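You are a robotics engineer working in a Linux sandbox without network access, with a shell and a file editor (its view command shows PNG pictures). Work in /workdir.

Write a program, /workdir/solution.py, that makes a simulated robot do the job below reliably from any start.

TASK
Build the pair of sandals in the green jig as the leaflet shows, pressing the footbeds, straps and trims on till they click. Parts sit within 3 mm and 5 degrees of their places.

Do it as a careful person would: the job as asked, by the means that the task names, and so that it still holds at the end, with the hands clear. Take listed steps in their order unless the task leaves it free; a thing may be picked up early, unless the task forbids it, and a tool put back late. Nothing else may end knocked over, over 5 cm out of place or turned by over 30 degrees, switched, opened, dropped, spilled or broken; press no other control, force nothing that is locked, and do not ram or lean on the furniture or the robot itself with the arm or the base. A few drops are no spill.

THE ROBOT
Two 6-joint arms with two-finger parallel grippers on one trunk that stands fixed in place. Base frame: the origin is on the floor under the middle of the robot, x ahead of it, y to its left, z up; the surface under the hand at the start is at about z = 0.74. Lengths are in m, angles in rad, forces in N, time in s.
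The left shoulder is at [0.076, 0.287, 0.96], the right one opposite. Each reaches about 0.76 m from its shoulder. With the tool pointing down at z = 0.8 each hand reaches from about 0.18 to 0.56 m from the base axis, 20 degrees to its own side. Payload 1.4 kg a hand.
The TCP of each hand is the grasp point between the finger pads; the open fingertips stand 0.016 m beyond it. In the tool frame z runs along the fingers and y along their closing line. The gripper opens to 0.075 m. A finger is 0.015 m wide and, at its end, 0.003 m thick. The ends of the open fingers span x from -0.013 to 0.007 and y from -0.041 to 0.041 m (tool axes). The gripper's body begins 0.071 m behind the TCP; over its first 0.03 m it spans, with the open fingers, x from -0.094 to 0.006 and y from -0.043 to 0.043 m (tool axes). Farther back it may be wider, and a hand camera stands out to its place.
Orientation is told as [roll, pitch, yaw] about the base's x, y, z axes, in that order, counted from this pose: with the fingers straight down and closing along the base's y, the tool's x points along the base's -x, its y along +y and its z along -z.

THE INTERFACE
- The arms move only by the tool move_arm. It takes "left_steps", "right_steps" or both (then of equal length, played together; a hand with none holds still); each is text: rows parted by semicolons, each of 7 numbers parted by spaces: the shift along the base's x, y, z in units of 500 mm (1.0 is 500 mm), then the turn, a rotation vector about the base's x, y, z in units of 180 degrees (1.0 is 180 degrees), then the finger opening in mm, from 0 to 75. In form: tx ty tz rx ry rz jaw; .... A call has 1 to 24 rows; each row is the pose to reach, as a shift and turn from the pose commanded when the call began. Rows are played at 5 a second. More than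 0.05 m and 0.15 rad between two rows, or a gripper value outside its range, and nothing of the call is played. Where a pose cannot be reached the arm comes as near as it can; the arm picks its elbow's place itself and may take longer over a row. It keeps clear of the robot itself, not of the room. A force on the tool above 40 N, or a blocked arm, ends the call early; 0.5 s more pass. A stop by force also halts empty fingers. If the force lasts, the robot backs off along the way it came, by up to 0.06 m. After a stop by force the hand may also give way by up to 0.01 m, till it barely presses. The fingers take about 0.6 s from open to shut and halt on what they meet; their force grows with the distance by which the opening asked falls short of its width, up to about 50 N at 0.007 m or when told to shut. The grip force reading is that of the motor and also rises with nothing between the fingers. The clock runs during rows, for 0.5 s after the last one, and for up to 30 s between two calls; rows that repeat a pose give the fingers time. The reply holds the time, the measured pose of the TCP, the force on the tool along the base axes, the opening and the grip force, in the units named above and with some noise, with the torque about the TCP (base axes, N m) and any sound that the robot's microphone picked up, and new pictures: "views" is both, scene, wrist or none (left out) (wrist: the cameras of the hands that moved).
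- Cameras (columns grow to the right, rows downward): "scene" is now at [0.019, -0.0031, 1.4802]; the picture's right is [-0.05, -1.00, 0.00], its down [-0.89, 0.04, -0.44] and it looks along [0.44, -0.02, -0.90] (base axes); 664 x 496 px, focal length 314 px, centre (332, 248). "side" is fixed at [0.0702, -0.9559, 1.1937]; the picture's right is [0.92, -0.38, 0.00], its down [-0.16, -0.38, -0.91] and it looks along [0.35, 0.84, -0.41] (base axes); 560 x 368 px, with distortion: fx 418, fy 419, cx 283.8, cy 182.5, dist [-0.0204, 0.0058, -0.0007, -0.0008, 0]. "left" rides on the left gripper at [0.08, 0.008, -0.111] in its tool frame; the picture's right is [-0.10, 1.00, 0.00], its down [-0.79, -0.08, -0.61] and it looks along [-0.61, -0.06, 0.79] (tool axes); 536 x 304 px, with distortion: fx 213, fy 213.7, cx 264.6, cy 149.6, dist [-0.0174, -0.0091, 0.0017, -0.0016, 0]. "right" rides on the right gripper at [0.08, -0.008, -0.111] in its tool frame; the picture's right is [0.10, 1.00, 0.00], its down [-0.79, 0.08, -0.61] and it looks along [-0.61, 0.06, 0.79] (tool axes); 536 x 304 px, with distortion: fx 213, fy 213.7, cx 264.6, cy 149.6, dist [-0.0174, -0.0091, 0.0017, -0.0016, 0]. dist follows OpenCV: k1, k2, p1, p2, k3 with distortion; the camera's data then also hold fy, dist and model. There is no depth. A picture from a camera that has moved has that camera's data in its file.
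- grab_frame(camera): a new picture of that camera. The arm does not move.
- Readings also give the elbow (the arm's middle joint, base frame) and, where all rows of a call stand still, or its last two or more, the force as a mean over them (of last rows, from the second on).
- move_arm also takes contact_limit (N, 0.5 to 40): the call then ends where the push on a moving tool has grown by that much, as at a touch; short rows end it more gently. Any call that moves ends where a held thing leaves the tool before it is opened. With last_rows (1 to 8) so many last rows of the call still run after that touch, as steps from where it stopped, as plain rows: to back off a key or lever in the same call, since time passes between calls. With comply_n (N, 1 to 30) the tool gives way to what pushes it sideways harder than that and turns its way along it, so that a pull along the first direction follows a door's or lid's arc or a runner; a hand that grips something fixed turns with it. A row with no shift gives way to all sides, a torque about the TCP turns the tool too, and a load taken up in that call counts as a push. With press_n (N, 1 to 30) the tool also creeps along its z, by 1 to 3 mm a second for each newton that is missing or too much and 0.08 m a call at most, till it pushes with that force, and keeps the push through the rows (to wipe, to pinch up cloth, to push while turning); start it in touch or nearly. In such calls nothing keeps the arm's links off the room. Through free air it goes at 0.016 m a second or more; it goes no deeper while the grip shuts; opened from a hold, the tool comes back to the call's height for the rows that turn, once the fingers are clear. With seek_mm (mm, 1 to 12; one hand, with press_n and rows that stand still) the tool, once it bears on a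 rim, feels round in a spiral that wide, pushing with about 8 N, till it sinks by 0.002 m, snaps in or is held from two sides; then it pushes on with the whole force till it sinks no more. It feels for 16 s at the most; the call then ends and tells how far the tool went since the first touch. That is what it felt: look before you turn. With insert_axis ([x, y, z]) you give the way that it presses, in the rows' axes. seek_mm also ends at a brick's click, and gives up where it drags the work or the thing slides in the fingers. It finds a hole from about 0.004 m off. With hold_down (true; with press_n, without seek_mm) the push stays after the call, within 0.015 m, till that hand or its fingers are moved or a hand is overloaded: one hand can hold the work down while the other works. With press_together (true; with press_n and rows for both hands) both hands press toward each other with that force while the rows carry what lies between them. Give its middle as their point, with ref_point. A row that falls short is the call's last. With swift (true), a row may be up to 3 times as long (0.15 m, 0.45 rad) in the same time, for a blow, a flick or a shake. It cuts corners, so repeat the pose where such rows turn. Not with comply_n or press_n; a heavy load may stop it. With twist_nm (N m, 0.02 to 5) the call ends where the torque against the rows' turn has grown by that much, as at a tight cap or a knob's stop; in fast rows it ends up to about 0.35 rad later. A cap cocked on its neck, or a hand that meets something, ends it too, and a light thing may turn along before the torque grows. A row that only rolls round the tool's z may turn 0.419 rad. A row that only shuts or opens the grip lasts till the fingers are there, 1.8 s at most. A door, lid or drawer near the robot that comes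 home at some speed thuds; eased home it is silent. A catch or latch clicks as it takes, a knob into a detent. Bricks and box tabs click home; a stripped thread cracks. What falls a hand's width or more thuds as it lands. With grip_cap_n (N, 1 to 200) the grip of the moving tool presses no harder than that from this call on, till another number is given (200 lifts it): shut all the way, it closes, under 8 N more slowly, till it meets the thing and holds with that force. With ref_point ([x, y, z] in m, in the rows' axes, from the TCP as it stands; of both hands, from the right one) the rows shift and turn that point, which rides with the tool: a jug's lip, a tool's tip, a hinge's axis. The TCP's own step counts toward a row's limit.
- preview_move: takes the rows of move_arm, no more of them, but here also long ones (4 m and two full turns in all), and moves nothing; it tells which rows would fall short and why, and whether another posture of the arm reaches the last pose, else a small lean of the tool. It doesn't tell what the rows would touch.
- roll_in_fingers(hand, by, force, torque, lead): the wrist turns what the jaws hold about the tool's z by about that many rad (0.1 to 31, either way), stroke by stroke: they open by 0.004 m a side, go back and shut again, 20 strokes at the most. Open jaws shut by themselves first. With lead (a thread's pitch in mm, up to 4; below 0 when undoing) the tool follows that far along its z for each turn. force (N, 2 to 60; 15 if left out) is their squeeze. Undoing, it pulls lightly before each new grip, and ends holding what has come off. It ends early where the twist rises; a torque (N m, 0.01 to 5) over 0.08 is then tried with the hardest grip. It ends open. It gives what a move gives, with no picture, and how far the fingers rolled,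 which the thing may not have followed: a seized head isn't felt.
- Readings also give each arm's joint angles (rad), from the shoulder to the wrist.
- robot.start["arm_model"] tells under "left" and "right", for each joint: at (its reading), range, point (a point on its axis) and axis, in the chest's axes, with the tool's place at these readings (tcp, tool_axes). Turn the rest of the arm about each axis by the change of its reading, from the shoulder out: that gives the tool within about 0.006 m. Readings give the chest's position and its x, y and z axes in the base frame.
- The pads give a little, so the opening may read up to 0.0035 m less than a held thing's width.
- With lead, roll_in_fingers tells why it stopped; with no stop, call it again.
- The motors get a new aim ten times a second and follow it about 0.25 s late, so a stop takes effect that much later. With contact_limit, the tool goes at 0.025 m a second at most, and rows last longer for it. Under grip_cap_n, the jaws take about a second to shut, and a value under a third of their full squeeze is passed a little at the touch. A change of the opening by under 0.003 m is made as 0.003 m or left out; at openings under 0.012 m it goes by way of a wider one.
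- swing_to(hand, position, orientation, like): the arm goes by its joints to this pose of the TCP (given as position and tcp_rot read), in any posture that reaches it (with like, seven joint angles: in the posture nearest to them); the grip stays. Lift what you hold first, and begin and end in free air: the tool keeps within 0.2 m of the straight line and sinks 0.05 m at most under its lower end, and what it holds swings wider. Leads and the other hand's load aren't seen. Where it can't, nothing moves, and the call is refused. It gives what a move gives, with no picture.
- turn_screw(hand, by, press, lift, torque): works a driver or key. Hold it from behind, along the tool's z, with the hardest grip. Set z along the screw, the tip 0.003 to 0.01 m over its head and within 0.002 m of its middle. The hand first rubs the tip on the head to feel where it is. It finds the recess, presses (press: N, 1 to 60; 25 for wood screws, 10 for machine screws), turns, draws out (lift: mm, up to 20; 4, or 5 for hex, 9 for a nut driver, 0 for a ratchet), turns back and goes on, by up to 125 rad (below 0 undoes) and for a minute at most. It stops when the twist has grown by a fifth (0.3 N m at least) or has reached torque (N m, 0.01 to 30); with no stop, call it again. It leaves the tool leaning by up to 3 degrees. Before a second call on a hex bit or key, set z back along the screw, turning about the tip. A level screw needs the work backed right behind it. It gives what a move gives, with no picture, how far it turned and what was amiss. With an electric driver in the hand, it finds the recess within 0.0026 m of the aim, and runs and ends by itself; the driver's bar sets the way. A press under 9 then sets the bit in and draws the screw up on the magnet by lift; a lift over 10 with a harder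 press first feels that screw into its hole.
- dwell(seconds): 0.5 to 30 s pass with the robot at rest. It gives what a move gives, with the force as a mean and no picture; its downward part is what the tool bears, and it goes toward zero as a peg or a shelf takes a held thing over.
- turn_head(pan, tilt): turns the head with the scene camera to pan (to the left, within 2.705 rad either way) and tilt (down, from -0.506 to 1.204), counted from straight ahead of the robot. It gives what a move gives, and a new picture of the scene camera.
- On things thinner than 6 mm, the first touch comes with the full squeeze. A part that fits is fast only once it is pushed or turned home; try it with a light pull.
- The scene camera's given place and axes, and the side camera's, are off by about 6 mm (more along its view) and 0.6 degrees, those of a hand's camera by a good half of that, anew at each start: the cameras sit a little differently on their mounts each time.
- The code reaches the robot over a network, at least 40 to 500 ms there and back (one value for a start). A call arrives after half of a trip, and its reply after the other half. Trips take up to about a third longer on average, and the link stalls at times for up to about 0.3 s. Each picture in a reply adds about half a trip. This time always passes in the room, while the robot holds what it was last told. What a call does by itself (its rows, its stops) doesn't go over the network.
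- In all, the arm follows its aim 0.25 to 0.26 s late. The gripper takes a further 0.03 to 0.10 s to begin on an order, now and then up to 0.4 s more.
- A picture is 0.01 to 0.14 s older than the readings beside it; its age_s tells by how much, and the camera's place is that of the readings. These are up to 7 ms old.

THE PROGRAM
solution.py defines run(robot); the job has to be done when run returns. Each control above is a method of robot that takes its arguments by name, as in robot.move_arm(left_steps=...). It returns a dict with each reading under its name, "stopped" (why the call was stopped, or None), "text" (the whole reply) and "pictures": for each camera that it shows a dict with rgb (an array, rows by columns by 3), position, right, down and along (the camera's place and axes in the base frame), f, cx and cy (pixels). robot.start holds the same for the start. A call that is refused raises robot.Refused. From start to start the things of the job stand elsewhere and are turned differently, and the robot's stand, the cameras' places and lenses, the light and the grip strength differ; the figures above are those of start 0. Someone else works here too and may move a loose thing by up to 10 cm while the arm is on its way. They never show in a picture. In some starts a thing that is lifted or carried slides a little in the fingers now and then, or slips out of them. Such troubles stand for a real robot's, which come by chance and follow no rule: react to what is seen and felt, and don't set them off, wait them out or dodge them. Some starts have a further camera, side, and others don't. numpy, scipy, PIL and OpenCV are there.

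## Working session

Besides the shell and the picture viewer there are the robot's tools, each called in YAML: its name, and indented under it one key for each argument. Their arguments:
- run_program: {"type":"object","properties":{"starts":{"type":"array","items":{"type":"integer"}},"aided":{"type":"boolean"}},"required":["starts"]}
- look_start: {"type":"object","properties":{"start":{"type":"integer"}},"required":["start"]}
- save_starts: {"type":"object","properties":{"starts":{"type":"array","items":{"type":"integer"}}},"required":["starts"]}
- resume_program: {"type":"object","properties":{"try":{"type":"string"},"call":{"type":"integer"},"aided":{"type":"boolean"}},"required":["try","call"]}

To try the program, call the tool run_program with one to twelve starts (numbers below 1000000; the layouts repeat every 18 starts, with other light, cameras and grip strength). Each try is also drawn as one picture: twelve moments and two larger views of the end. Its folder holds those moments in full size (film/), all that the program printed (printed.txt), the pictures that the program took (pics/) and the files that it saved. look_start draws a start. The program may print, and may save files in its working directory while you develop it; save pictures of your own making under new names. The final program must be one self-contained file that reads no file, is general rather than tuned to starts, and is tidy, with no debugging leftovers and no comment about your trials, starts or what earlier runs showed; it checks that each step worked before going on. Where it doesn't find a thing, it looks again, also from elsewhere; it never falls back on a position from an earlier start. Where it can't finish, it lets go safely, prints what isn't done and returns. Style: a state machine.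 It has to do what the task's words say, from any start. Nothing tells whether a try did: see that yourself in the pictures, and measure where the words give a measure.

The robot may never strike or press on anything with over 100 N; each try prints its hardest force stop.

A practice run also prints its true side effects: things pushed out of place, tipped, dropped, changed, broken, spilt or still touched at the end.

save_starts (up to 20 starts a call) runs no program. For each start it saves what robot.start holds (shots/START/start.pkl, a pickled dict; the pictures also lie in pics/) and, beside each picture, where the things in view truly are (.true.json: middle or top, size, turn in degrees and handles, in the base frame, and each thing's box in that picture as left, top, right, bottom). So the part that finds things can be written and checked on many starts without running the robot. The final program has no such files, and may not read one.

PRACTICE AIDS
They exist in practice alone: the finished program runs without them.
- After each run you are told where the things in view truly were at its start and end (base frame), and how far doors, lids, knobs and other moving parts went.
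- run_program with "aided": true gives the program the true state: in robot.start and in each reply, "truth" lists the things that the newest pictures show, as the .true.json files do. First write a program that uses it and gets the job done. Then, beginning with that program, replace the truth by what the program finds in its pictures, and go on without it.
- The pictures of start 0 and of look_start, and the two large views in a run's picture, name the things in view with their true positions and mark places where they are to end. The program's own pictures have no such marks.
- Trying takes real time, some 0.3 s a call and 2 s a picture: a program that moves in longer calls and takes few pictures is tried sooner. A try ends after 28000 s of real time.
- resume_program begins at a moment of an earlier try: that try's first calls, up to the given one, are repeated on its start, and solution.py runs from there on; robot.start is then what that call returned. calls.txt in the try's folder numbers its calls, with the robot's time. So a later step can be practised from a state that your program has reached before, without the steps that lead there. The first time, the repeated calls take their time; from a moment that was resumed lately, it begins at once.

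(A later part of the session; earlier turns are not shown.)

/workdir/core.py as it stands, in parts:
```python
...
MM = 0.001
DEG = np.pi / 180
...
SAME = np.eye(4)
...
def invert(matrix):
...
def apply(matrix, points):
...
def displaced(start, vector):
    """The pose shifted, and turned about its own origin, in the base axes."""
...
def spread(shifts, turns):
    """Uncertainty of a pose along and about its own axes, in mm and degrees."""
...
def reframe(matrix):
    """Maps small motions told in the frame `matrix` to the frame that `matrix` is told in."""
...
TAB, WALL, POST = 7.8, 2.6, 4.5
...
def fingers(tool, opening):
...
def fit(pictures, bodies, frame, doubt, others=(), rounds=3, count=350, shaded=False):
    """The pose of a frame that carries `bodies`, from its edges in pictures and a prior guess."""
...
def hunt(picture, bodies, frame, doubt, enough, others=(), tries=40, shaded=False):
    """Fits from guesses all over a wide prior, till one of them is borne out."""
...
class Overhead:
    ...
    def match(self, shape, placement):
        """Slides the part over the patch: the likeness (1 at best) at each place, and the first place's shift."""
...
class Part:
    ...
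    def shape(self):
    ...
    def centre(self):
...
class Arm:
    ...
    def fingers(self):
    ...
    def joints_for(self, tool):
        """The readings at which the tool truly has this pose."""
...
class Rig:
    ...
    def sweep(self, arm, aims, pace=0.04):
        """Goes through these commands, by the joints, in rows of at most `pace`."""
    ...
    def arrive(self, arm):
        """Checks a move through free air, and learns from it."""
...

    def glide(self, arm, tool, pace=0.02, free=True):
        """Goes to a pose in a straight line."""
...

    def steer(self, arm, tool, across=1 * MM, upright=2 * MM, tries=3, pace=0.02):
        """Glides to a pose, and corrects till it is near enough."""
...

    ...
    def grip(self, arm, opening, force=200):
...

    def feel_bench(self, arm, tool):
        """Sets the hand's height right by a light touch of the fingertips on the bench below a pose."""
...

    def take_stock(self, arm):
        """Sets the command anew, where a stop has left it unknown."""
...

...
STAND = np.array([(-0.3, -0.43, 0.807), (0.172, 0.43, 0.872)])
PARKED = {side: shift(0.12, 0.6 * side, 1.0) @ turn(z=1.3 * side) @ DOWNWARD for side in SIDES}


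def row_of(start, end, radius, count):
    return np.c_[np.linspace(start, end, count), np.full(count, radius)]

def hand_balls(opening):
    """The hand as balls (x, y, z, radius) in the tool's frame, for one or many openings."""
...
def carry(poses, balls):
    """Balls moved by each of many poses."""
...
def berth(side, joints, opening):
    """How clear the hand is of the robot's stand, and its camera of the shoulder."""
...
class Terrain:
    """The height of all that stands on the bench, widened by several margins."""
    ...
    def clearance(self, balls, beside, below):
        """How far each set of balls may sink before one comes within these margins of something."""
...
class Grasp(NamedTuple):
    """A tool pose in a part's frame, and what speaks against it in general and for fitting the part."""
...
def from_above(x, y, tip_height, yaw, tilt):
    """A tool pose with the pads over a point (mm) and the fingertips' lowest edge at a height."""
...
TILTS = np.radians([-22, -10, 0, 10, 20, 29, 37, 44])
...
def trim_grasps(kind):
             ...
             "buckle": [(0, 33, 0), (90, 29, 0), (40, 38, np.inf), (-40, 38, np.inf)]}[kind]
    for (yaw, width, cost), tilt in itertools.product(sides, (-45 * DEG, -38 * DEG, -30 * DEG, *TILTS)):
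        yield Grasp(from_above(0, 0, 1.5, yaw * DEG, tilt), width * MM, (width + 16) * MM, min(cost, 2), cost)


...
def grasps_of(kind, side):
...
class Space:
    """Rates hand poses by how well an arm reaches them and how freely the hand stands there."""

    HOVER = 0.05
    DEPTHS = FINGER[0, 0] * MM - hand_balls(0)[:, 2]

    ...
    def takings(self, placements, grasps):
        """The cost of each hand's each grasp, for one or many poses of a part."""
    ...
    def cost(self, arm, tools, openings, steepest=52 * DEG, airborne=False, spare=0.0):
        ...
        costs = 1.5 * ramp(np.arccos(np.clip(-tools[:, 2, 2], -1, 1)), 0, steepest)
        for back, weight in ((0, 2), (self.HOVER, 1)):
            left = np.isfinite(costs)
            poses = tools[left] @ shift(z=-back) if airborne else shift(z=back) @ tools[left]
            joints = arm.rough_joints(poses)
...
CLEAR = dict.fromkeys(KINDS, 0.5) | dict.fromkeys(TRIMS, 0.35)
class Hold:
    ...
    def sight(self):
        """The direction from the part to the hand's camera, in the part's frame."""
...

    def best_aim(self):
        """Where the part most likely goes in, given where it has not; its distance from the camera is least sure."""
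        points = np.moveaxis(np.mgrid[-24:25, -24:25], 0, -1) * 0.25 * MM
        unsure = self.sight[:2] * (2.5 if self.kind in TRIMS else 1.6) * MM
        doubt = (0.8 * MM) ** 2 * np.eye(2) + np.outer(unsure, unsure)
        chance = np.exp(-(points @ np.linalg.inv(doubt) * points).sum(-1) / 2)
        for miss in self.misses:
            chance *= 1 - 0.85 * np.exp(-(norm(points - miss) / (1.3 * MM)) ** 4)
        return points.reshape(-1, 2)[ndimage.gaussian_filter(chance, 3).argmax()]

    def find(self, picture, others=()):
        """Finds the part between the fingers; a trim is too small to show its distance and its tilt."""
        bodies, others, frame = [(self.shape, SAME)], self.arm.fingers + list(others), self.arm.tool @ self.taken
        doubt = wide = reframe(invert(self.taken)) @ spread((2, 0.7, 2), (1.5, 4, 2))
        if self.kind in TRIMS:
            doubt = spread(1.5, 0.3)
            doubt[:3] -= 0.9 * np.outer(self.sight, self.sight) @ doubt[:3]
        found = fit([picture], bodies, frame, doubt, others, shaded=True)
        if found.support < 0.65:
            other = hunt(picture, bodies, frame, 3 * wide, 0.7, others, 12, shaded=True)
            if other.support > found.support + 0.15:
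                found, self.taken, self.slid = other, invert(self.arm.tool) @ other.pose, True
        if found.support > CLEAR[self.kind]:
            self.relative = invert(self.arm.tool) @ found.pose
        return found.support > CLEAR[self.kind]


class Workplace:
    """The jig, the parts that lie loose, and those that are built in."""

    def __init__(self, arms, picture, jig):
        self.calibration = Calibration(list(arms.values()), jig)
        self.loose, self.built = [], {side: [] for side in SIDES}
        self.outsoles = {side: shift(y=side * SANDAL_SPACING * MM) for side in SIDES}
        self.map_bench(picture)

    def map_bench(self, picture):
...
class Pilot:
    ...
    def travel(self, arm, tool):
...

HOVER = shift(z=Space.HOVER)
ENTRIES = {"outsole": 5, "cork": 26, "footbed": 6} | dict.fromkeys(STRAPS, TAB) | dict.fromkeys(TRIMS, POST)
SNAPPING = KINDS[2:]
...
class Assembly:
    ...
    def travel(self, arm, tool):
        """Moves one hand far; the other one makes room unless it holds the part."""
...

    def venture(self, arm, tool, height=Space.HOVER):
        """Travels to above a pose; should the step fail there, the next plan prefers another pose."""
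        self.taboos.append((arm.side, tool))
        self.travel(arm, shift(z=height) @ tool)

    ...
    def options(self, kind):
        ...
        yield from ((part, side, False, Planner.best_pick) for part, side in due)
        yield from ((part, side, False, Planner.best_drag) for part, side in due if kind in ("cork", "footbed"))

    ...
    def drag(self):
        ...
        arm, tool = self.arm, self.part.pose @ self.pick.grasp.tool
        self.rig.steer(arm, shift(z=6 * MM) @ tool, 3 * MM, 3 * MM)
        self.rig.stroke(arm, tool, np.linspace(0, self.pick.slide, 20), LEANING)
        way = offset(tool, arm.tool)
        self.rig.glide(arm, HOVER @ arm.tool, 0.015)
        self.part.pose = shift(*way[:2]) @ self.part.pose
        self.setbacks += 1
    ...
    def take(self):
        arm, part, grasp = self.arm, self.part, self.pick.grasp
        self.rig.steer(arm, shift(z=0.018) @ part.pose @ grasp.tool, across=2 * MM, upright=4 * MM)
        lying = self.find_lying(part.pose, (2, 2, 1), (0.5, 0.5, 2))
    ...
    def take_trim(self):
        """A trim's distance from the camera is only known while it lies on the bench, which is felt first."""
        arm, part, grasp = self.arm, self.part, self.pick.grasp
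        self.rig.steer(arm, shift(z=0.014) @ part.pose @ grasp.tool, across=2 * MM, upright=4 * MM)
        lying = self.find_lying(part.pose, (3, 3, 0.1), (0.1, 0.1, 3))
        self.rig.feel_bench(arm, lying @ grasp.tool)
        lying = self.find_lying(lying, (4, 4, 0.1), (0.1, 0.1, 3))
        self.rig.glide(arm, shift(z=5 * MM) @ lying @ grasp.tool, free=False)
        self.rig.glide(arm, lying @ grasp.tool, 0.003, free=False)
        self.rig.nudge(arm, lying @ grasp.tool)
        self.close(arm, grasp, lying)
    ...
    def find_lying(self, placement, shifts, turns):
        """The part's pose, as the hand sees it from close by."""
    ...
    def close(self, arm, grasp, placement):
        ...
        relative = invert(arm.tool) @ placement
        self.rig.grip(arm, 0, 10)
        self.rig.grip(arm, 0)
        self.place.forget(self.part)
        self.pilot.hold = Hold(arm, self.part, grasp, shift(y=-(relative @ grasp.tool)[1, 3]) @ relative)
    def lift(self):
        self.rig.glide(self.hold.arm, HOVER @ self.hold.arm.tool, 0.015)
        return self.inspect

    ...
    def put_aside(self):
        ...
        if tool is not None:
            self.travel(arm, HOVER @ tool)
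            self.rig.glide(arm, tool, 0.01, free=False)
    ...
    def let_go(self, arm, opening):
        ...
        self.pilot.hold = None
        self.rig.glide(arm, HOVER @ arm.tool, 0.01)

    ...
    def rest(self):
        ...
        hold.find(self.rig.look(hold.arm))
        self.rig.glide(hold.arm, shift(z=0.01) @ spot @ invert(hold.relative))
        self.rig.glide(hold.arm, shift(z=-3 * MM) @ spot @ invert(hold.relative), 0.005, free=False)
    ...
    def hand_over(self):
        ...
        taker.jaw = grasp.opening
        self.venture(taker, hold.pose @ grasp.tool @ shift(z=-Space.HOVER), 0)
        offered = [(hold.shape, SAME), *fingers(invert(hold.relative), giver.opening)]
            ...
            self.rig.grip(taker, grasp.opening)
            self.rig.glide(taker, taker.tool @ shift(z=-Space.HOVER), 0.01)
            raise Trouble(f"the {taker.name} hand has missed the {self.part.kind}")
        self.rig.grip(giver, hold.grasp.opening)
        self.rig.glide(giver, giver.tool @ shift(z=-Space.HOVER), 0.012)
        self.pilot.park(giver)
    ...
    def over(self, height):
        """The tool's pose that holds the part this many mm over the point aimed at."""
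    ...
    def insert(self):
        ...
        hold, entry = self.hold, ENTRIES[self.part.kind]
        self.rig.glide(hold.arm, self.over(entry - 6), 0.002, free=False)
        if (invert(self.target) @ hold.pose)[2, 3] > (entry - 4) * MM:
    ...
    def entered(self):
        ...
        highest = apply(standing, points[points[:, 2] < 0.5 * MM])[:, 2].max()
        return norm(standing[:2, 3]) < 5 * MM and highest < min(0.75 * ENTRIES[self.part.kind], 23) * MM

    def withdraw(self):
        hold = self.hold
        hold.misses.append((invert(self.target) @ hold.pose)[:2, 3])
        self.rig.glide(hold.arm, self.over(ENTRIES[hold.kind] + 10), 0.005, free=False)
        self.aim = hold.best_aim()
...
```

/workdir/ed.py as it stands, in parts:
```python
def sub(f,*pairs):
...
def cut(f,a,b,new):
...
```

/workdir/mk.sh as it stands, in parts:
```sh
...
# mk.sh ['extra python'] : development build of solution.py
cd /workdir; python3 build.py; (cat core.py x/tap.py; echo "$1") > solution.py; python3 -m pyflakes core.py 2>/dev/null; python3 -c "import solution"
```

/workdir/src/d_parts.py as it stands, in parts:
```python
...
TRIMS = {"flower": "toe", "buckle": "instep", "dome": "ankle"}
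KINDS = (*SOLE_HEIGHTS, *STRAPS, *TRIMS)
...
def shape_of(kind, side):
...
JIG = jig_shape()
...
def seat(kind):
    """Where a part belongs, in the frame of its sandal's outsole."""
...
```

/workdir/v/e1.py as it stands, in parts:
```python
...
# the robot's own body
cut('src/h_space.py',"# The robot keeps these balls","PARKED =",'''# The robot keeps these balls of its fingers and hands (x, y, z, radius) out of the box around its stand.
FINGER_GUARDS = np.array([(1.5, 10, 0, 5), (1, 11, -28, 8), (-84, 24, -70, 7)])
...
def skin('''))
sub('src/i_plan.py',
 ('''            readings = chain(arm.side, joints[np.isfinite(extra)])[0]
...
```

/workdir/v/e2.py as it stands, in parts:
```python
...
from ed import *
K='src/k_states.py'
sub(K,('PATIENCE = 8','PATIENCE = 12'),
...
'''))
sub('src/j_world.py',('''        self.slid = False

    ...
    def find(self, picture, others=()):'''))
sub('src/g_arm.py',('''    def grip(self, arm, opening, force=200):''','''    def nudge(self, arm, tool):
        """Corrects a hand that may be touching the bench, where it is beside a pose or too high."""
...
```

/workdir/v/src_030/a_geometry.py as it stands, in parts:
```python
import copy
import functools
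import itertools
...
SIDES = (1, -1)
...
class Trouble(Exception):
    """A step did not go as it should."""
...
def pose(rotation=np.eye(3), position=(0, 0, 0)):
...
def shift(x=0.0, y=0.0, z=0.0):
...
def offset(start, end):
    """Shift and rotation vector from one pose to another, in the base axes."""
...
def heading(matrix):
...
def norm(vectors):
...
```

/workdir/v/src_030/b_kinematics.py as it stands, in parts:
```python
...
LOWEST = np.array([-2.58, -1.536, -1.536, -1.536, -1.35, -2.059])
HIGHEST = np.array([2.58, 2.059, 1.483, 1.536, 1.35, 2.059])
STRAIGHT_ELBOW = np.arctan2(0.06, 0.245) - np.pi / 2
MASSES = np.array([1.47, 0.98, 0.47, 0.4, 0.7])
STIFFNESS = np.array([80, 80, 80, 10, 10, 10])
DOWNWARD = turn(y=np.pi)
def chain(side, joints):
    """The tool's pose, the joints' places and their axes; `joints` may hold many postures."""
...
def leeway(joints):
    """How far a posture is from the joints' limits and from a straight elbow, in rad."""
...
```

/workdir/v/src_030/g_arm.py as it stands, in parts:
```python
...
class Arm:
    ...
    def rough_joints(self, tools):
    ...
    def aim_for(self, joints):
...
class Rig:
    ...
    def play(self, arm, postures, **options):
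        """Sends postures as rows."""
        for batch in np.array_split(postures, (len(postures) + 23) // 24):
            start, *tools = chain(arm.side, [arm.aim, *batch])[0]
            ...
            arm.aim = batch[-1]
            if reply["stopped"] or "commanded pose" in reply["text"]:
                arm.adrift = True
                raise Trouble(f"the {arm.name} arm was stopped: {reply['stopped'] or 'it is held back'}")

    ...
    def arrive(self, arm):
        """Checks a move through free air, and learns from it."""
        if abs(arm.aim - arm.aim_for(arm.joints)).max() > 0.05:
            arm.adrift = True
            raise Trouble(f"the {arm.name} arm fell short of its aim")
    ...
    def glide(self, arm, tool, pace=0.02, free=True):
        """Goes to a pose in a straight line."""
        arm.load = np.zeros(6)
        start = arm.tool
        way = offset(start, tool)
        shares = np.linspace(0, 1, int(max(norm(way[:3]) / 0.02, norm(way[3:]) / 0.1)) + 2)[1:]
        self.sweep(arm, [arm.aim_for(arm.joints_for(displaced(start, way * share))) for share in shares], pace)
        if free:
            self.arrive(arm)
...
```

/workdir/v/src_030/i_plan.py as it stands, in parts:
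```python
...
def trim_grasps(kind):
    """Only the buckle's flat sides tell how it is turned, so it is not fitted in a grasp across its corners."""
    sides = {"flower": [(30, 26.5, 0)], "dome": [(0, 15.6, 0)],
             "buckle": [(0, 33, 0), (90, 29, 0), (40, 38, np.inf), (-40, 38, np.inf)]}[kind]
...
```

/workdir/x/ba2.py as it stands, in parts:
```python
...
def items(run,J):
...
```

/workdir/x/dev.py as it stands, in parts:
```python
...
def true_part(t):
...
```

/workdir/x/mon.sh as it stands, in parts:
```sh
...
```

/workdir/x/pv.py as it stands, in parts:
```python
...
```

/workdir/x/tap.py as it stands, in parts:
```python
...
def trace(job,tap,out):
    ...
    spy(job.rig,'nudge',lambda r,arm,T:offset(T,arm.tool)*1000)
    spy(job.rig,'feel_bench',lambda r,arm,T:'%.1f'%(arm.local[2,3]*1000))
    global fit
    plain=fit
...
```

View /workdir/v/a.png

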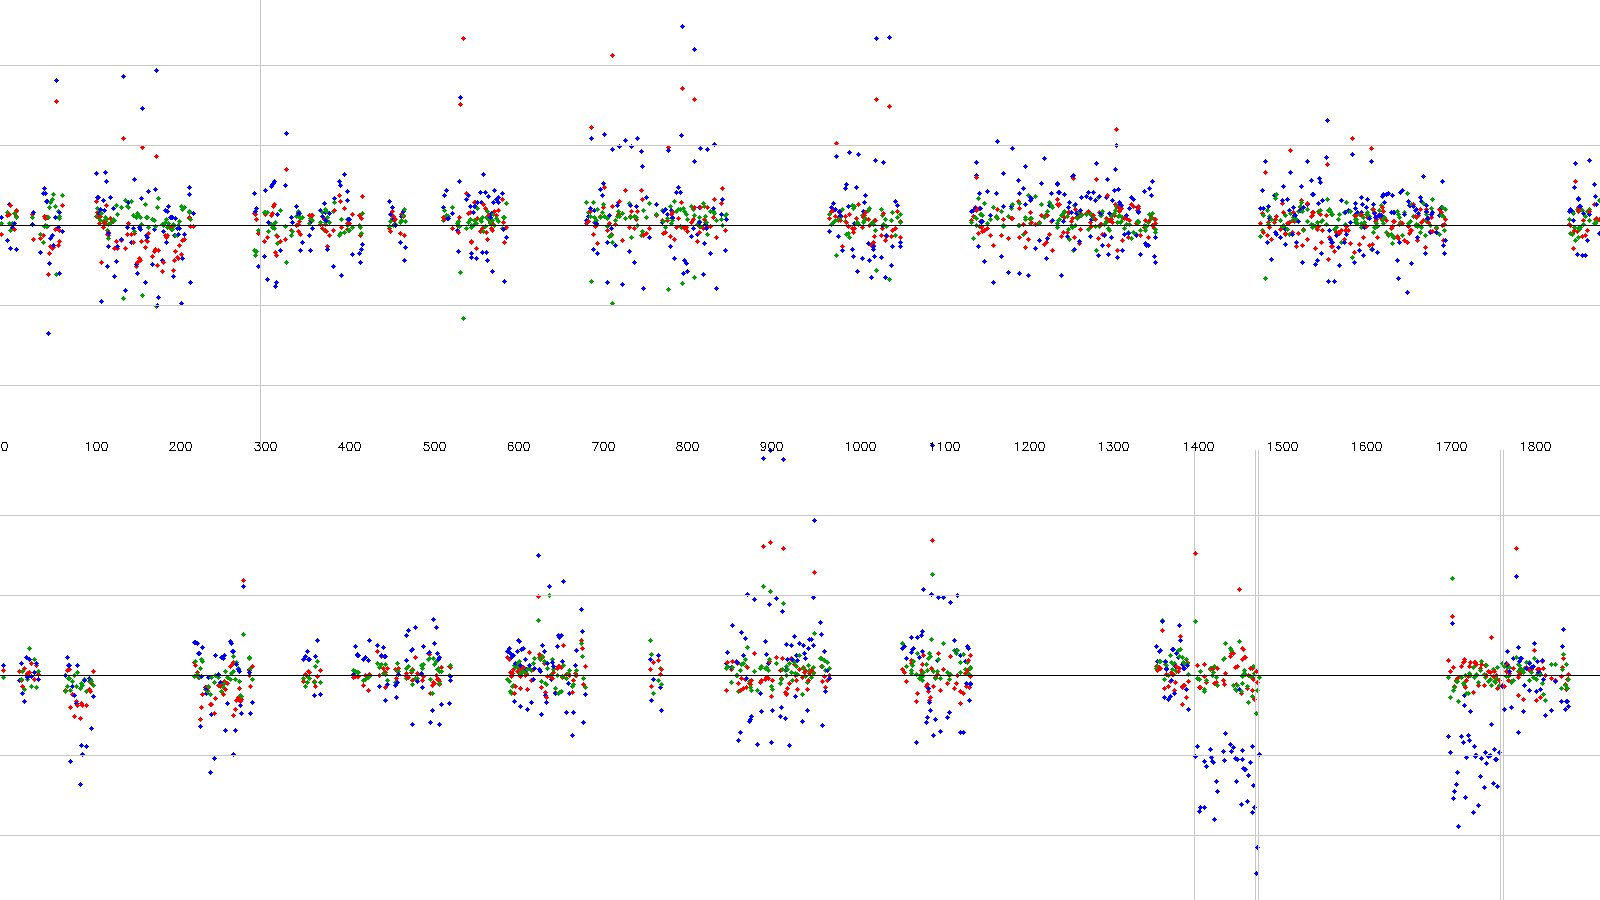

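```bash
cd /workdir/x && python3 - <<'E'
import pickle,collections,re,glob
c=collections.Counter()
for f in glob.glob('/workdir/runs/0[23]*/log.pkl'):
    L=pickle.load(open(f,'rb'))
    for k,e in enumerate(L):
        for l in e['o'].get('text','').split('\n'):
            if not re.match(r'(clock|left_|right_|chest|head pan)',l): c[re.sub(r'-?[\d.]+','#',l)[:220]]+=1
for l,n in c.most_common(40): print(n,l)
L=pickle.load(open('/workdir/runs/030_start11/log.pkl','rb'))
print(L[1416]['o']['text'][-500:]);print({k:v for k,v in L[1416]['o'].items() if k not in('text','pictures','truth')}.keys())
E
```

```text
3371 left joints allow a turn about the tool's z of: [#, #]
3349 right joints allow a turn about the tool's z of: [#, #]
2808 taken
973 stops so far: #, the hardest at # N
488 stops so far: #
75 heard: snap
12 stopped in row # (right hand): the arm was blocked (hand on something outside); the commanded pose is now the measured one
9 right hand out of reach, approached as far as the arm can: row # (row #: the arm would meet the robot's body; short by # m and # rad)
4 right hand out of reach, approached as far as the arm can: row # (row #: joint # at its end (# is at the shoulder); short by # m and # rad)
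2 stopped in row # (left hand): the force on the tool passed its limit at # N (the readings are from after the stop); the commanded pose is now the measured one
1 stopped in row # (left hand): the held thing left the tool; the commanded pose is now the measured one
1 stopped in row # (right hand): the arm was blocked; the commanded pose is now the measured one
1 right hand out of reach, approached as far as the arm can: row # (row #: the arm is stretched; short by # m and # rad)
1 stopped in row # (right hand): the held thing left the tool; the commanded pose is now the measured one
.01]
right_grip_width: 0.0149
right_finger_force: 59.0
right_joint angles: [0.426, 0.946, 0.0, 0.642, 1.463, 1.751, 1.85]
right_elbow: [0.2729, -0.2031, 1.114]
right hand out of reach, approached as far as the arm can: row 3 (row 3: joint 4 at its end (1 is at the shoulder); short by 0.006 m and 0.0 rad)
right joints allow a turn about the tool's z of: [0.175, 0.0]
chest position: [-0.0002, 0.0001, 0.96]
chest axes: [[1.0, 0.0, 0.0], [0.0, 1.0, 0.0], [0.0, 0.0, 1.0]]
head pan, tilt: [0.0, 1.002]
dict_keys(['stopped', 'clock', 'left_position', 'left_tcp_rot', 'left_contact_force', 'left_moment', 'left_grip_width', 'left_finger_force', 'left_joint angles', 'left_elbow', 'right_position', 'right_tcp_rot', 'right_contact_force', 'right_moment', 'right_grip_width', 'right_finger_force', 'right_joint angles', 'right_elbow', 'right hand out of reach, approached as far as the arm can', "right joints allow a turn about the tool's z of", 'chest position', 'chest axes', 'head pan, tilt'])
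```

```bash
cd /workdir && python3 - <<'E'
from ed import *
# commands stay within the joints' range; shortfalls are judged at the tool
sub('src/b_kinematics.py',('''MASSES =''','''RANGE = np.maximum(LOWEST + 0.005, (-9, -9, STRAIGHT_ELBOW + 0.3, -9, -9, -9)), HIGHEST - 0.005
MASSES ='''))
sub('src/g_arm.py',
('''        for batch in np.array_split(postures, (len(postures) + 23) // 24):''','''        for batch in np.array_split(np.clip(postures, *RANGE), (len(postures) + 23) // 24):'''),
('''            if reply["stopped"] or "commanded pose" in reply["text"]:
                arm.adrift = True
                raise Trouble(f"the {arm.name} arm was stopped: {reply['stopped'] or 'it is held back'}")''',
'''            if reply["stopped"] or "commanded pose" in reply["text"] or "out of reach" in reply["text"]:
                arm.adrift = True
                raise Trouble(f"the {arm.name} arm was stopped: {reply['stopped'] or 'it does not reach there'}")'''),
('''        if abs(arm.aim - arm.aim_for(arm.joints)).max() > 0.05:
''','''        miss = offset(*chain(arm.side, [arm.aim, arm.aim_for(arm.joints)])[0])
        if norm(miss[:3]) > 0.02 or norm(miss[3:]) > 0.08:
'''),
('''        arm.load = np.zeros(6)
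        reading = chain(arm.side, arm.aim_for(arm.joints))[0]
        angles = Rotation.from_matrix((reading @ DOWNWARD)[:3, :3]).as_euler("xyz")
        arm.aim, arm.adrift = arm.aim_for(arm.joints), False
        self.call("swing_to", hand=arm.name, position=reading[:3, 3].tolist(), orientation=angles.tolist())
''','''        arm.load, arm.aim, arm.adrift = np.zeros(6), arm.joints, False
        aim = np.clip(arm.aim_for(arm.joints), *RANGE)
        reading = chain(arm.side, aim)[0]
        angles = Rotation.from_matrix((reading @ DOWNWARD)[:3, :3]).as_euler("xyz")
        with contextlib.suppress(self.robot.Refused):
            self.call("swing_to", hand=arm.name, position=reading[:3, 3].tolist(), orientation=angles.tolist())
            arm.aim = aim
'''))
sub('src/a_geometry.py',('import copy\n','import contextlib\nimport copy\n'))
E
sed -n 1,40p src/a_geometry.py; ./mk.sh; cd x; cat > q2.py <<'E'
from q1 import *
np.set_printoptions(precision=2,suppress=True,linewidth=200)
for s,kind,xy in((12,'flower',(179,279)),(12,'buckle',(180,12)),(10,'flower',(245,-5))):
    J,B,arms,parts=world(s);p=min([p for p in parts if p.kind==kind],key=lambda p:norm(p.pose[:2,3]*1000-xy))
    print(s,kind,p.pose[:2,3],np.degrees(heading(p.pose)),'jig',J[:2,3],[(q.kind,((q.centre-p.centre)[:2]*1000).round()) for q in parts if q is not p and norm(q.centre-p.centre)<.13])
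    ter=Terrain(B.ground,[(JIG,J)]);G=grasps_of(kind,1);T=np.array([p.pose@g.tool for g in G]);O=np.array([g.opening for g in G])
    for sd in SIDES:
        rows=[]
        for T_,o in zip(T,O):
            q=arms[sd].rough_joints(T_);qh=arms[sd].rough_joints(shift(z=.05)@T_);m=.05*Space.DEPTHS
            r=[leeway(q),leeway(qh),berth(sd,q,o)*1000,berth(sd,qh,o)*1000,ter.clearance(carry(T_,hand_balls(o)),m+.002,m-.001)*1000,-sd*q[0]]
            rows.append((min((r[0]-.02)*100,(r[1]-.02)*100,r[2]-3,r[3]-3,r[4]+2,(1.45-r[5])*100),tilt(T_),*r,*T_[:2,2],*T_[:2,0]))
        for r in sorted(rows,reverse=True)[:4]: print('  ',sd,np.array(r))
E
OMP_NUM_THREADS=1 python3 q2.py
```

```text
import contextlib
import copy
import functools
import itertools
from dataclasses import dataclass
from typing import NamedTuple

import cv2
import numpy as np
from scipy import fft, ndimage
from scipy.spatial import cKDTree
from scipy.spatial.transform import Rotation

cv2.setNumThreads(1)

MM = 0.001
DEG = np.pi / 180
TABLE = 0.74
SIDES = (1, -1)
NAMES = {1: "left", -1: "right"}
SAME = np.eye(4)


class Trouble(Exception):
    """A step did not go as it should."""


# ---------------------------------------------------------------- rigid motions

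def pose(rotation=np.eye(3), position=(0, 0, 0)):
    matrix = np.eye(4)
    matrix[:3, :3] = rotation
    matrix[:3, 3] = position
    return matrix


def shift(x=0.0, y=0.0, z=0.0):
    return pose(position=(x, y, z))


12 flower [0.18 0.28] -113.0 jig [ 0.35 -0.03] [('toe', array([ 82., -33.])), ('instep', array([  19., -119.])), ('dome', array([66., 75.]))]
   1 [-7.21 38.    0.69  0.52 24.01 -4.21  0.36  0.3  -0.57  0.24 -0.73  0.31]
   1 [-8.   38.    0.77  0.6  11.52 -5.    0.36 -0.27 -0.49 -0.37 -0.63 -0.47]
   1 [-8.   30.    0.75  0.63 16.72 -5.    2.97  0.29 -0.46  0.2  -0.8   0.34]
   1 [-8.   30.    0.65  0.66  4.12 -5.    2.97 -0.25 -0.4  -0.3  -0.69 -0.52]
   -1 [-22.    45.    -0.2   -0.2    8.39  -8.   -12.92   1.1   -0.65   0.28  -0.65   0.28]
   -1 [-22.    44.    -0.2   -0.2  -17.    -9.52   3.05   1.21  -0.64   0.27   0.66  -0.28]
   -1 [-22.    38.    -0.2   -0.2    4.27  -8.     0.36   1.12  -0.57   0.24  -0.73   0.31]
   -1 [-22.    37.    -0.2   -0.2  -17.   -15.86   3.03   1.25  -0.55   0.24   0.74  -0.31]
12 buckle [0.18 0.01] -129.00000000000003 jig [ 0.35 -0.03] []
   1 [-2.2  30.    0.59  0.59 23.97  0.8  -0.2   0.82 -0.49 -0.1  -0.85 -0.17]
   1 [-3.83 22.    0.64  0.63 18.68 -0.83  2.38  0.87 -0.37 -0.07 -0.91 -0.18]
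   1 [-6.38 10.    0.7   0.68  5.08 -3.38  2.16  0.96 -0.17 -0.03 -0.97 -0.19]
   1 [-9.02 30.    0.29  0.18  3.27 -6.02 -0.2   1.03 -0.39  0.31 -0.67  0.55]
   -1 [-2.2  30.    0.4   0.33 23.97  0.8  -0.2   0.94 -0.49 -0.1  -0.85 -0.17]
   -1 [-3.83 22.    0.48  0.47 18.68 -0.83  2.38  0.97 -0.37 -0.07 -0.91 -0.18]
   -1 [-6.38 10.    0.58  0.56  5.08 -3.38  2.16  1.04 -0.17 -0.03 -0.97 -0.19]
   -1 [-9.02 30.    0.58  0.58  3.27 -6.02 -0.2   0.81 -0.39  0.31 -0.67  0.55]
10 flower [ 0.24 -0.01] -57.00000000000001 jig [0.4  0.07] []
   1 [ 1.91  0.    0.58  0.58  6.23 44.53 -0.09  0.9   0.    0.   -0.84 -0.54]
   1 [ 1.9  29.    0.37  0.37 13.28 30.95 -0.1   0.89 -0.41 -0.26  0.73  0.48]
   1 [ 1.54 37.    0.28  0.28 26.73 42.07 -0.46  0.82 -0.5  -0.33  0.67  0.43]
   1 [ 1.25 10.    0.64  0.62 29.49 51.56 -0.75  0.82 -0.15 -0.09 -0.83 -0.54]
   -1 [ 1.91  0.    0.57  0.55  6.23 44.53 -0.09  0.96  0.    0.   -0.84 -0.54]
   -1 [ 1.9  29.    0.23  0.23 15.63 32.96 -0.1   0.88 -0.43  0.22  0.78 -0.4 ]
   -1 [ 1.54 37.    0.13  0.13 29.92 44.92 -0.46  0.81 -0.54  0.27  0.71 -0.36]
   -1 [ 1.25 10.    0.45  0.43 29.49 51.56 -0.75  0.94 -0.15 -0.09 -0.83 -0.54]
```

```bash
cd /workdir && grep -v "    " runs/030_start12/trace.txt | awk '$1>=620 && $1<=736' | grep -E "choose|search|verify|!!"; tail -5 runs/030_start12/printed.txt; cd x; python3 - <<'E'
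from lay import *
import pickle
L=pickle.load(open('/workdir/runs/030_start12/log.pkl','rb'))
print([(t['name'],t['centre']) for t in L[740]['o']['truth'] if true_part(t)[0] in TRIMS])
print([(p.kind,p.centre.round(3)) for p in layout(12) if p.kind in TRIMS])
E
python3 pv.py 030_start12 1 2 740
```

```text
 663 1016s verify [ 0.1  0.2  0.2 -1.5 -0.9 -0.5] cpu 0
 663 1016s search missing  cpu 0
 663 1016s choose buckle side -1 arm -1 at [ 268.8 -458.3  744.2] tilt 10 rss 381 cpu 1
 697 1055s verify [ 0.5 -0.  -0.2  1.1 13.9 -4. ] cpu 0
 697 1055s search missing  cpu 0
 697 1055s choose dome side 1 arm 1 at [242.3 353.7 746.1] tilt 0 rss 381 cpu 3
 731 1101s verify [ 0.3  0.4  0.6 -0.3 -0.9  0.2] cpu 0
 731 1101s search missing  cpu 0
 733 1109s !! choose no flower is found within reach
 733 1109s choose  rss 381 cpu 4
 733 1109s search missing  cpu 0
 734 1109s !! choose no flower is found within reach
 734 1109s choose  rss 381 cpu 4
 734 1109s search missing  cpu 0
 735 1109s !! choose no flower is found within reach
 735 1109s choose  rss 381 cpu 5
 735 1109s search missing  cpu 0
 736 1109s !! choose no flower is found within reach
 736 1109s choose  rss 381 cpu 4
 736 1109s search missing  cpu 0
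Setback: no flower is found within reach
Setback: no flower is found within reach
Setback: no flower is found within reach
Setback: no flower is found within reach
Not built in: left flower, left buckle, right dome
[('leather flower', [0.179, 0.279, 0.745]), ('dress buckle', [0.375, -0.086, 0.838]), ('dome stud', [0.297, 0.027, 0.858]), ('leather flower', [0.42, -0.086, 0.823]), ('dress buckle', [0.18, 0.012, 0.744])]
[('flower', array([0.2, 0.3, 0.7])), ('buckle', array([ 0.2, -0.1,  0.7])), ('dome', array([0.2, 0.4, 0.7])), ('flower', array([ 0.2, -0.3,  0.7])), ('buckle', array([0.2, 0. , 0.7]))]
```

View /workdir/v/a.png

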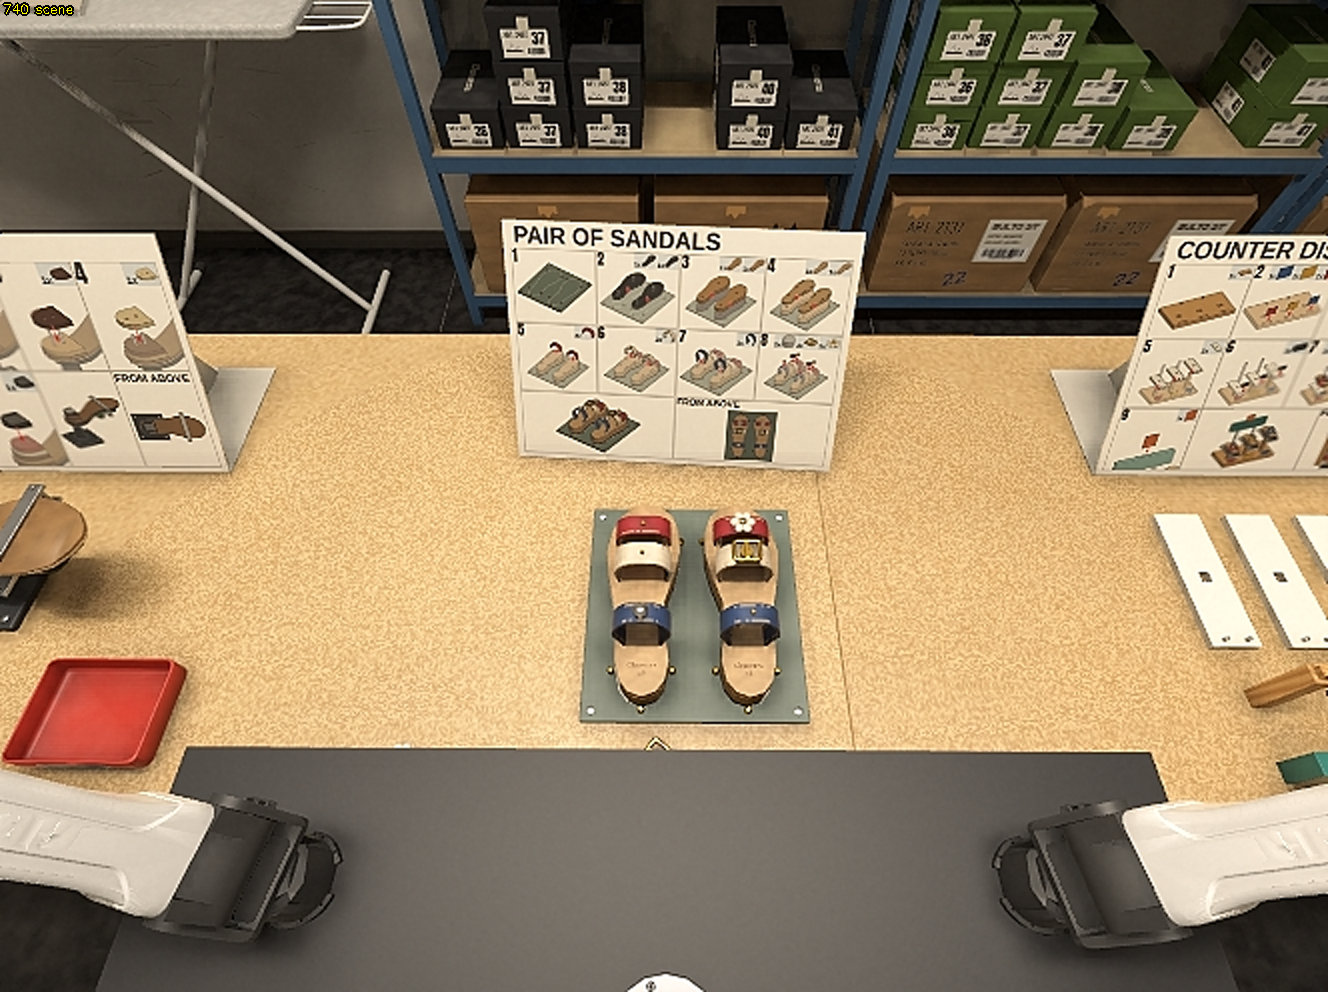

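```bash
cd /workdir && python3 - <<'E'
from ed import *
sub('src/h_space.py',('''def row_of(start''','''def hovering(tools, height=HOVER):
    """Poses this far above others; near the robot's stand, a hand that leans away from it backs off along its fingers."""
    along, place = tools[..., :3, 2], tools[..., :3, 3]
    leaning = (place[..., 0] < 0.26) & (abs(place[..., 1]) < 0.5) & (along[..., 0] < 0) & (along[..., 2] < -0.55)
    raised = tools.copy()
    raised[..., :3, 3] += height * np.where(leaning[..., None], along / np.minimum(along[..., 2:], -0.55), (0, 0, 1))
    return raised


def row_of(start'''),
('''PARKED =''','''HOVER = 0.05
PARKED ='''))
sub('src/i_plan.py',
('''    HOVER = 0.05
''',''),
('''        for back, weight in ((0, 2), (self.HOVER, 1)):''','''        for back, weight in ((0, 2), (HOVER, 1)):'''),
('''else shift(z=back) @ tools[left]''','''else hovering(tools[left], back)'''),
('''    for (yaw, width, cost), tilt in itertools.product(sides, (-45 * DEG, -38 * DEG, -30 * DEG, *TILTS)):
        yield Grasp(from_above(0, 0, 1.5, yaw * DEG, tilt), width * MM, (width + 16) * MM, min(cost, 2), cost)
''','''    spares = (16,) if kind == "dome" else (16, 9)
    for (yaw, width, cost), tilt, spare in itertools.product(sides, (-45 * DEG, -38 * DEG, -30 * DEG, *TILTS), spares):
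        tool = from_above(0, 0, 1.5, yaw * DEG, tilt)
        yield Grasp(tool, width * MM, (width + spare) * MM, min(cost, 2) + (16 - spare) / 4, cost)
'''))
cut('src/g_arm.py','    def glide(self','    def steer(','''    def glide(self, arm, tools, pace=0.02, free=True):
        """Goes to a pose, or through several, in straight lines."""
        arm.load = np.zeros(6)
        corners, poses = [arm.tool, *np.reshape(tools, (-1, 4, 4))], []
        for start, end in zip(corners, corners[1:]):
            way = offset(start, end)
            shares = np.linspace(0, 1, int(max(norm(way[:3]) / 0.02, norm(way[3:]) / 0.1)) + 2)[1:]
            poses += [displaced(start, way * share) for share in shares]
        self.sweep(arm, [arm.aim_for(arm.joints_for(tool)) for tool in poses], pace)
        if free:
            self.arrive(arm)

''')
cut('src/g_arm.py','    def feel_bench(','    def take_stock(','')
cut('src/j_world.py','    def best_aim(self):','class Workplace','''    def best_aim(self):
        """Where the part most likely goes in, given where it has not; its distance from the camera is least sure."""
        points = np.moveaxis(np.mgrid[-24:25, -24:25], 0, -1) * 0.25 * MM
        doubt = ((0.8 ** 2 * np.eye(2) + 1.6 ** 2 * np.outer(self.sight[:2], self.sight[:2]))) * MM ** 2
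        chance = np.exp(-(points @ np.linalg.inv(doubt) * points).sum(-1) / 2)
        for tool in self.misses:
            chance *= 1 - 0.85 * np.exp(-(norm(points - (tool @ self.relative)[:2, 3]) / (1.3 * MM)) ** 4)
        return points.reshape(-1, 2)[ndimage.gaussian_filter(chance, 3).argmax()]

    def missed(self, tool):
        """Notes the tool's pose, told from the part's place; a trim that stands on its post shows its distance."""
        self.misses.append(tool)
        too_high = (tool @ self.relative)[2, 3] - POST * MM
        if self.kind in TRIMS and abs(too_high) < 3 * MM:
            step = np.clip(too_high / self.sight[2] / (1 + len(self.misses)), -3 * MM, 3 * MM)
            self.taken = self.relative = self.relative @ shift(*-step * self.sight)

    def find(self, picture, others=()):
        """Finds the part between the fingers; a trim is too small to show its tilt, and tells its distance only slowly."""
        bodies, others, frame = [(self.shape, SAME)], self.arm.fingers + list(others), self.arm.tool @ self.taken
        doubt = wide = reframe(invert(self.taken)) @ spread((2, 0.7, 2), (1.5, 4, 2))
        if self.kind in TRIMS:
            doubt = spread(1.5, 0.3)
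            doubt[:3] -= (0.85 if self.misses else 0.1) * np.outer(self.sight, self.sight) @ doubt[:3]
        found = fit([picture], bodies, frame, doubt, others, shaded=True)
        if found.support < (0.55 if self.kind in TRIMS else 0.65):
            other = hunt(picture, bodies, frame, 3 * wide, 0.7, others, 12, shaded=True)
            if other.support > found.support + 0.15:
                found, self.taken, self.slid = other, invert(self.arm.tool) @ other.pose, True
        if found.support > CLEAR[self.kind]:
            self.relative = invert(self.arm.tool) @ found.pose
            self.taken = self.relative if self.kind in TRIMS else self.taken
        return found.support > CLEAR[self.kind]


''')
sub('src/k_states.py',
('HOVER = shift(z=Space.HOVER)\n',''),
('height=Space.HOVER','height=HOVER'),
('self.travel(arm, shift(z=height) @ tool)','self.travel(arm, hovering(tool, height))'),
('if kind in ("cork", "footbed"))','if kind in ("cork", "footbed", *TRIMS))'),
('''        self.rig.steer(arm, shift(z=6 * MM) @ tool, 3 * MM, 3 * MM)''','''        self.rig.steer(arm, hovering(tool, 6 * MM), 3 * MM, 3 * MM)'''),
('''        self.rig.glide(arm, HOVER @ arm.tool, 0.015)
        self.part.pose''','''        self.rig.glide(arm, hovering(arm.tool), 0.015)
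        self.part.pose'''),
('self.rig.steer(arm, shift(z=0.018) @ part.pose @ grasp.tool,','self.rig.steer(arm, hovering(part.pose @ grasp.tool, 0.018),'),
('''"""A trim's distance from the camera is only known while it lies on the bench, which is felt first."""''','''"""A trim's distance from the camera is best known while it still lies on the bench."""'''),
('self.rig.steer(arm, shift(z=0.014) @ part.pose @ grasp.tool,','self.rig.steer(arm, hovering(part.pose @ grasp.tool, 0.014),'),
('''        self.rig.feel_bench(arm, lying @ grasp.tool)
        lying = self.find_lying(lying, (4, 4, 0.1), (0.1, 0.1, 3))
        self.rig.glide(arm, shift(z=5 * MM) @ lying @ grasp.tool, free=False)
        self.rig.glide(arm, lying @ grasp.tool, 0.003, free=False)
''','''        self.rig.glide(arm, lying @ grasp.tool, 0.004, free=False)
'''),
('''        self.rig.grip(arm, 0, 10)
        self.rig.grip(arm, 0)
''','''        for opening, force in ((grasp.width + 4 * MM, 10), (0, 10), (0, 200)):
            try:
                self.rig.grip(arm, opening, force)
            except Trouble:
                self.rig.take_stock(arm)
'''),
('''        self.rig.glide(self.hold.arm, HOVER @ self.hold.arm.tool, 0.015)
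''','''        """Lifts the part; one that lies partly under the robot's stand is drawn out on the way."""
        hold = self.hold
        half, full = hovering(hold.arm.tool, HOVER / 2), hovering(hold.arm.tool)
        x, y, _ = apply(half @ hold.relative, hold.shape.points).T
        out = shift(max(STAND[1, 0] + 0.015 - x[abs(y) < STAND[1, 1] + 0.015].min(initial=1), 0))
        self.rig.glide(hold.arm, [half, out @ half, out @ full], 0.015)
'''),
('self.travel(arm, HOVER @ tool)','self.travel(arm, hovering(tool))'),
('self.rig.glide(arm, HOVER @ arm.tool, 0.01)','self.rig.glide(arm, hovering(arm.tool), 0.01)'),
('self.rig.glide(hold.arm, shift(z=0.01) @ spot @ invert(hold.relative))','self.rig.glide(hold.arm, hovering(spot @ invert(hold.relative), 0.01))'),
('grasp.tool @ shift(z=-Space.HOVER), 0)','grasp.tool @ shift(z=-HOVER), 0)'),
('taker.tool @ shift(z=-Space.HOVER)','taker.tool @ shift(z=-HOVER)'),
('giver.tool @ shift(z=-Space.HOVER)','giver.tool @ shift(z=-HOVER)'),
('self.over(entry - 6), 0.002','self.over(min(entry - 6, 0.6 * entry)), 0.002'),
('''        return norm(standing[:2, 3]) < 5 * MM and highest < min(0.75 * ENTRIES[self.part.kind], 23) * MM''',
'''        entry = ENTRIES[self.part.kind]
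        return norm(standing[:2, 3]) < 5 * MM and highest < max(0.75 * entry, entry - 4) * MM'''),
('''        hold.misses.append((invert(self.target) @ hold.pose)[:2, 3])
''','''        hold.missed(invert(self.target) @ hold.arm.tool)
'''))
sub('x/tap.py',('''    spy(job.rig,'feel_bench',lambda r,arm,T:'%.1f'%(arm.local[2,3]*1000))
''',''))
sub('src/j_world.py',('doubt = ((0.8 ** 2 * np.eye(2) + 1.6 ** 2 * np.outer(self.sight[:2], self.sight[:2]))) * MM ** 2','doubt = (0.8 ** 2 * np.eye(2) + 1.6 ** 2 * np.outer(self.sight[:2], self.sight[:2])) * MM ** 2'))
E
./mk.sh; grep -n "HOVER" core.py; bash x/qa.sh
```

```text
1197:HOVER = 0.05
1201:def hovering(tools, height=HOVER):
1479:        for back, weight in ((0, 2), (HOVER, 1)):
1969:    def venture(self, arm, tool, height=HOVER):
2162:        half, full = hovering(hold.arm.tool, HOVER / 2), hovering(hold.arm.tool)
2215:        self.venture(taker, hold.pose @ grasp.tool @ shift(z=-HOVER), 0)
2228:            self.rig.glide(taker, taker.tool @ shift(z=-HOVER), 0.01)
2231:        self.rig.glide(giver, giver.tool @ shift(z=-HOVER), 0.012)
0 [450. -30.] 22s an:L8 r8 L14 p36/45 f8(14) | bu:L10 r10 R10 f10(8)
1 [500.  20.] 12s to:L0 p38/45 r8 L27 f27(15)
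2 [450.  20.] 14s 
3 [450.  20.] 14s 
4 [549.  70.] 18s ou:R0 r0 R37 f37(10) | co:L44 r44 L29 f29(11) | co:R19 r19 L44 f44(9) | an:L42 r42 R14 p45/36 f8(16) | fl:R44 f44(6)
5 [450.  70.] 21s co:L29 r29 L10 f10(7) | fo:L29 r29 L10 f10(7) | to:L0 r0 R0 p44/27 f18(14)
6 [450. -30.] 16s 
7 [500. -80.] 12s to:R0 r0 L0 p38/36 f18(15)
8 [450.  20.] 9s 
9 [400. -80.] 25s in:L8 r8 L0 p38/45 f8(14) | an:L18 r17 L14 p36/45 f8(14) | bu:R10 r9 R9 f10(11)
10 [400.  70.] 20s in:L8 r9 R0 p44/36 f8(15) | fl:FAIL[245.  -5.](inf) | bu:R21 r21 L10 f10(9) | bu:L19 r19 L9 f10(9)
11 [549. -30.] 18s co:L29 r29 L37 f37(10) | fo:FAIL[627. 485.]drag[-92. -38.] t37 L20 f19(inf) | to:L0 r0 R14 p68/65 f45(18) | in:R0 p44/36 r8 R27 f27(15) | fl:L44 f44(6)
12 [349. -30.] 25s STAGE inf buckle [ 193. -149.]->[ 315. -450.] r21 | STAGE inf buckle [180.  12.]->[374. 382.] l22 | co:R0 r0 R0 f0(6) | co:L0 r0 L9 f10(6) | fo:R0 r0 R9 f10(6) | fl:L29 f29(6)
13 [500.  20.] 12s 
14 [400. -80.] 20s STAGE inf buckle [ 241. -122.]->[ 297. -452.] r10 | co:L29 r29 L29 f28(8) | in:L8 r8 L0 p38/45 f8(14)
15 [449.  20.] 11s 
16 [400. -30.] 14s fo:L0 r0 L9 f10(6) | bu:L10 r9 L9 f10(8)
17 [400.  70.] 12s bu:L10 r9 L9 f10(12)
```

```bash
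cd /workdir/x; cat > q3.py <<'E'
from q1 import *
J,B,arms,parts=world(10);p=min([p for p in parts if p.kind=='flower'],key=lambda p:norm(p.pose[:2,3]*1000-(245,-5)))
done=[(JIG,J)]+[(shape_of(k,sd),J@shift(y=sd*.0581)@seat(k)) for k in KINDS[:6] for sd in SIDES]
print([(q.kind,(q.centre[:2]*1000).round()) for q in parts if norm(q.centre-p.centre)<.2])
G=grasps_of('flower',1)
for name,b in(('jig',[(JIG,J)]),('all now',[(JIG,J)]+[q.body for q in parts if q is not p]),('done',done),('done+trims',done+[q.body for q in parts if q is not p and q.kind in TRIMS])):
    t=Space(arms,Terrain(B.ground,b)).takings(p.pose,G);print(name,np.isfinite(t).sum(1),t.min())
E
OMP_NUM_THREADS=1 python3 q3.py
```

```text
[('outsole', array([ 408., -100.])), ('flower', array([245.,  -5.])), ('dome', array([196., 144.]))]
jig [0 0] inf
all now [0 0] inf
done [0 0] inf
done+trims [0 0] inf
```

```bash
cd /workdir && python3 - <<'E'
from ed import *
sub('src/i_plan.py',('''"flower": [(30, 26.5, 0)], "dome"''','''"flower": [(30, 26.5, 0), (0, 28, np.inf)], "dome"'''),
('''    """Only the buckle's flat sides tell how it is turned, so it is not fitted in a grasp across its corners."""''','''    """A trim may spin in a grasp across its corners, which only serves to move it to a better spot."""'''))
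E
./mk.sh; cd x; OMP_NUM_THREADS=1 python3 q3.py;  OMP_NUM_THREADS=1 python3 q1.py 10; (OMP_NUM_THREADS=1 python3 d5.py 0 > /tmp/d0.txt & OMP_NUM_THREADS=1 python3 d5.py 1 > /tmp/d1.txt; wait; cat /tmp/d0.txt /tmp/d1.txt | sort -n)
```

```text
[('outsole', array([ 408., -100.])), ('flower', array([245.,  -5.])), ('dome', array([196., 144.]))]
jig [4 4] 2.1042791438608615
all now [4 4] 2.1042791438608615
done [0 0] inf
done+trims [0 0] inf
10 [400.  70.] 22s STAGE inf flower [245.  -5.]->[471. 480.] l10 | in:L8 r9 R0 p44/36 f8(15) | bu:R21 r21 L10 f10(9) | bu:L19 r19 L9 f10(9)
0 16 27 21s miss outsole cork cork dome flower | extra ankle 0.20 (0.27 -0.48) dome 0.13 (0.30 -0.05)
1 16 27 20s miss outsole cork outsole cork footbed ankle instep | extra ankle 0.19 (0.29 -0.41)
2 16 27 21s miss  | extra ankle 0.27 (0.27 -0.49) dome 0.12 (0.29 0.05)
3 16 27 20s miss outsole cork footbed flower dome | extra ankle 0.21 (0.28 -0.45) W:buckle 0.16 (0.25 0.26) dome 0.14 (0.24 -0.28)
4 16 27 21s miss outsole cork outsole cork flower ankle dome toe | extra ankle 0.28 (0.37 -0.35) dome 0.10 (0.34 -0.13)
5 16 27 21s miss outsole cork flower flower | extra ankle 0.24 (0.35 -0.45)
6 16 27 22s miss outsole cork outsole toe instep dome | extra ankle 0.10 (0.28 -0.52)
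7 16 27 18s miss dome | extra ankle 0.19 (0.44 -0.58)
8 16 27 18s miss cork footbed footbed | extra ankle 0.11 (0.43 -0.11)
9 16 27 17s miss outsole cork toe flower ankle dome footbed flower | extra
10 16 27 17s miss footbed ankle dome | extra ankle 0.17 (0.22 -0.10)
11 16 27 18s miss outsole cork outsole cork footbed flower dome flower | extra ankle 0.20 (0.40 -0.46)
12 16 27 16s miss outsole cork flower dome flower instep | extra
13 16 27 17s miss cork outsole flower dome | extra ankle 0.26 (0.50 -0.51) dome 0.10 (0.43 -0.11)
14 16 27 18s miss cork outsole cork dome flower | extra ankle 0.19 (0.23 -0.45)
15 16 27 20s miss outsole cork footbed footbed toe flower | extra ankle 0.14 (0.28 -0.49)
16 16 27 18s miss dome instep | extra ankle 0.28 (0.24 -0.37)
17 16 27 21s miss outsole cork cork toe dome flower instep | extra ankle 0.10 (0.28 -0.34)
```

```bash
cd /workdir && cp -r src v/src_031 && free -m && cat x/mon.sh && pgrep -f mon.sh; tail -2 /tmp/mon.txt; df -h /workdir | tail -1; du -sh runs
```

```text
               total        used        free      shared  buff/cache   available
Mem:            3984         345        3230          13         639        3639
Swap:              0           0           0
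#!/bin/bash
6808
20:13 442 1.72 23 99 100 
20:14 444 1.90 23 106 99 
/dev/vda        252G  4.3G   77G   6% /
2.3G	runs
```

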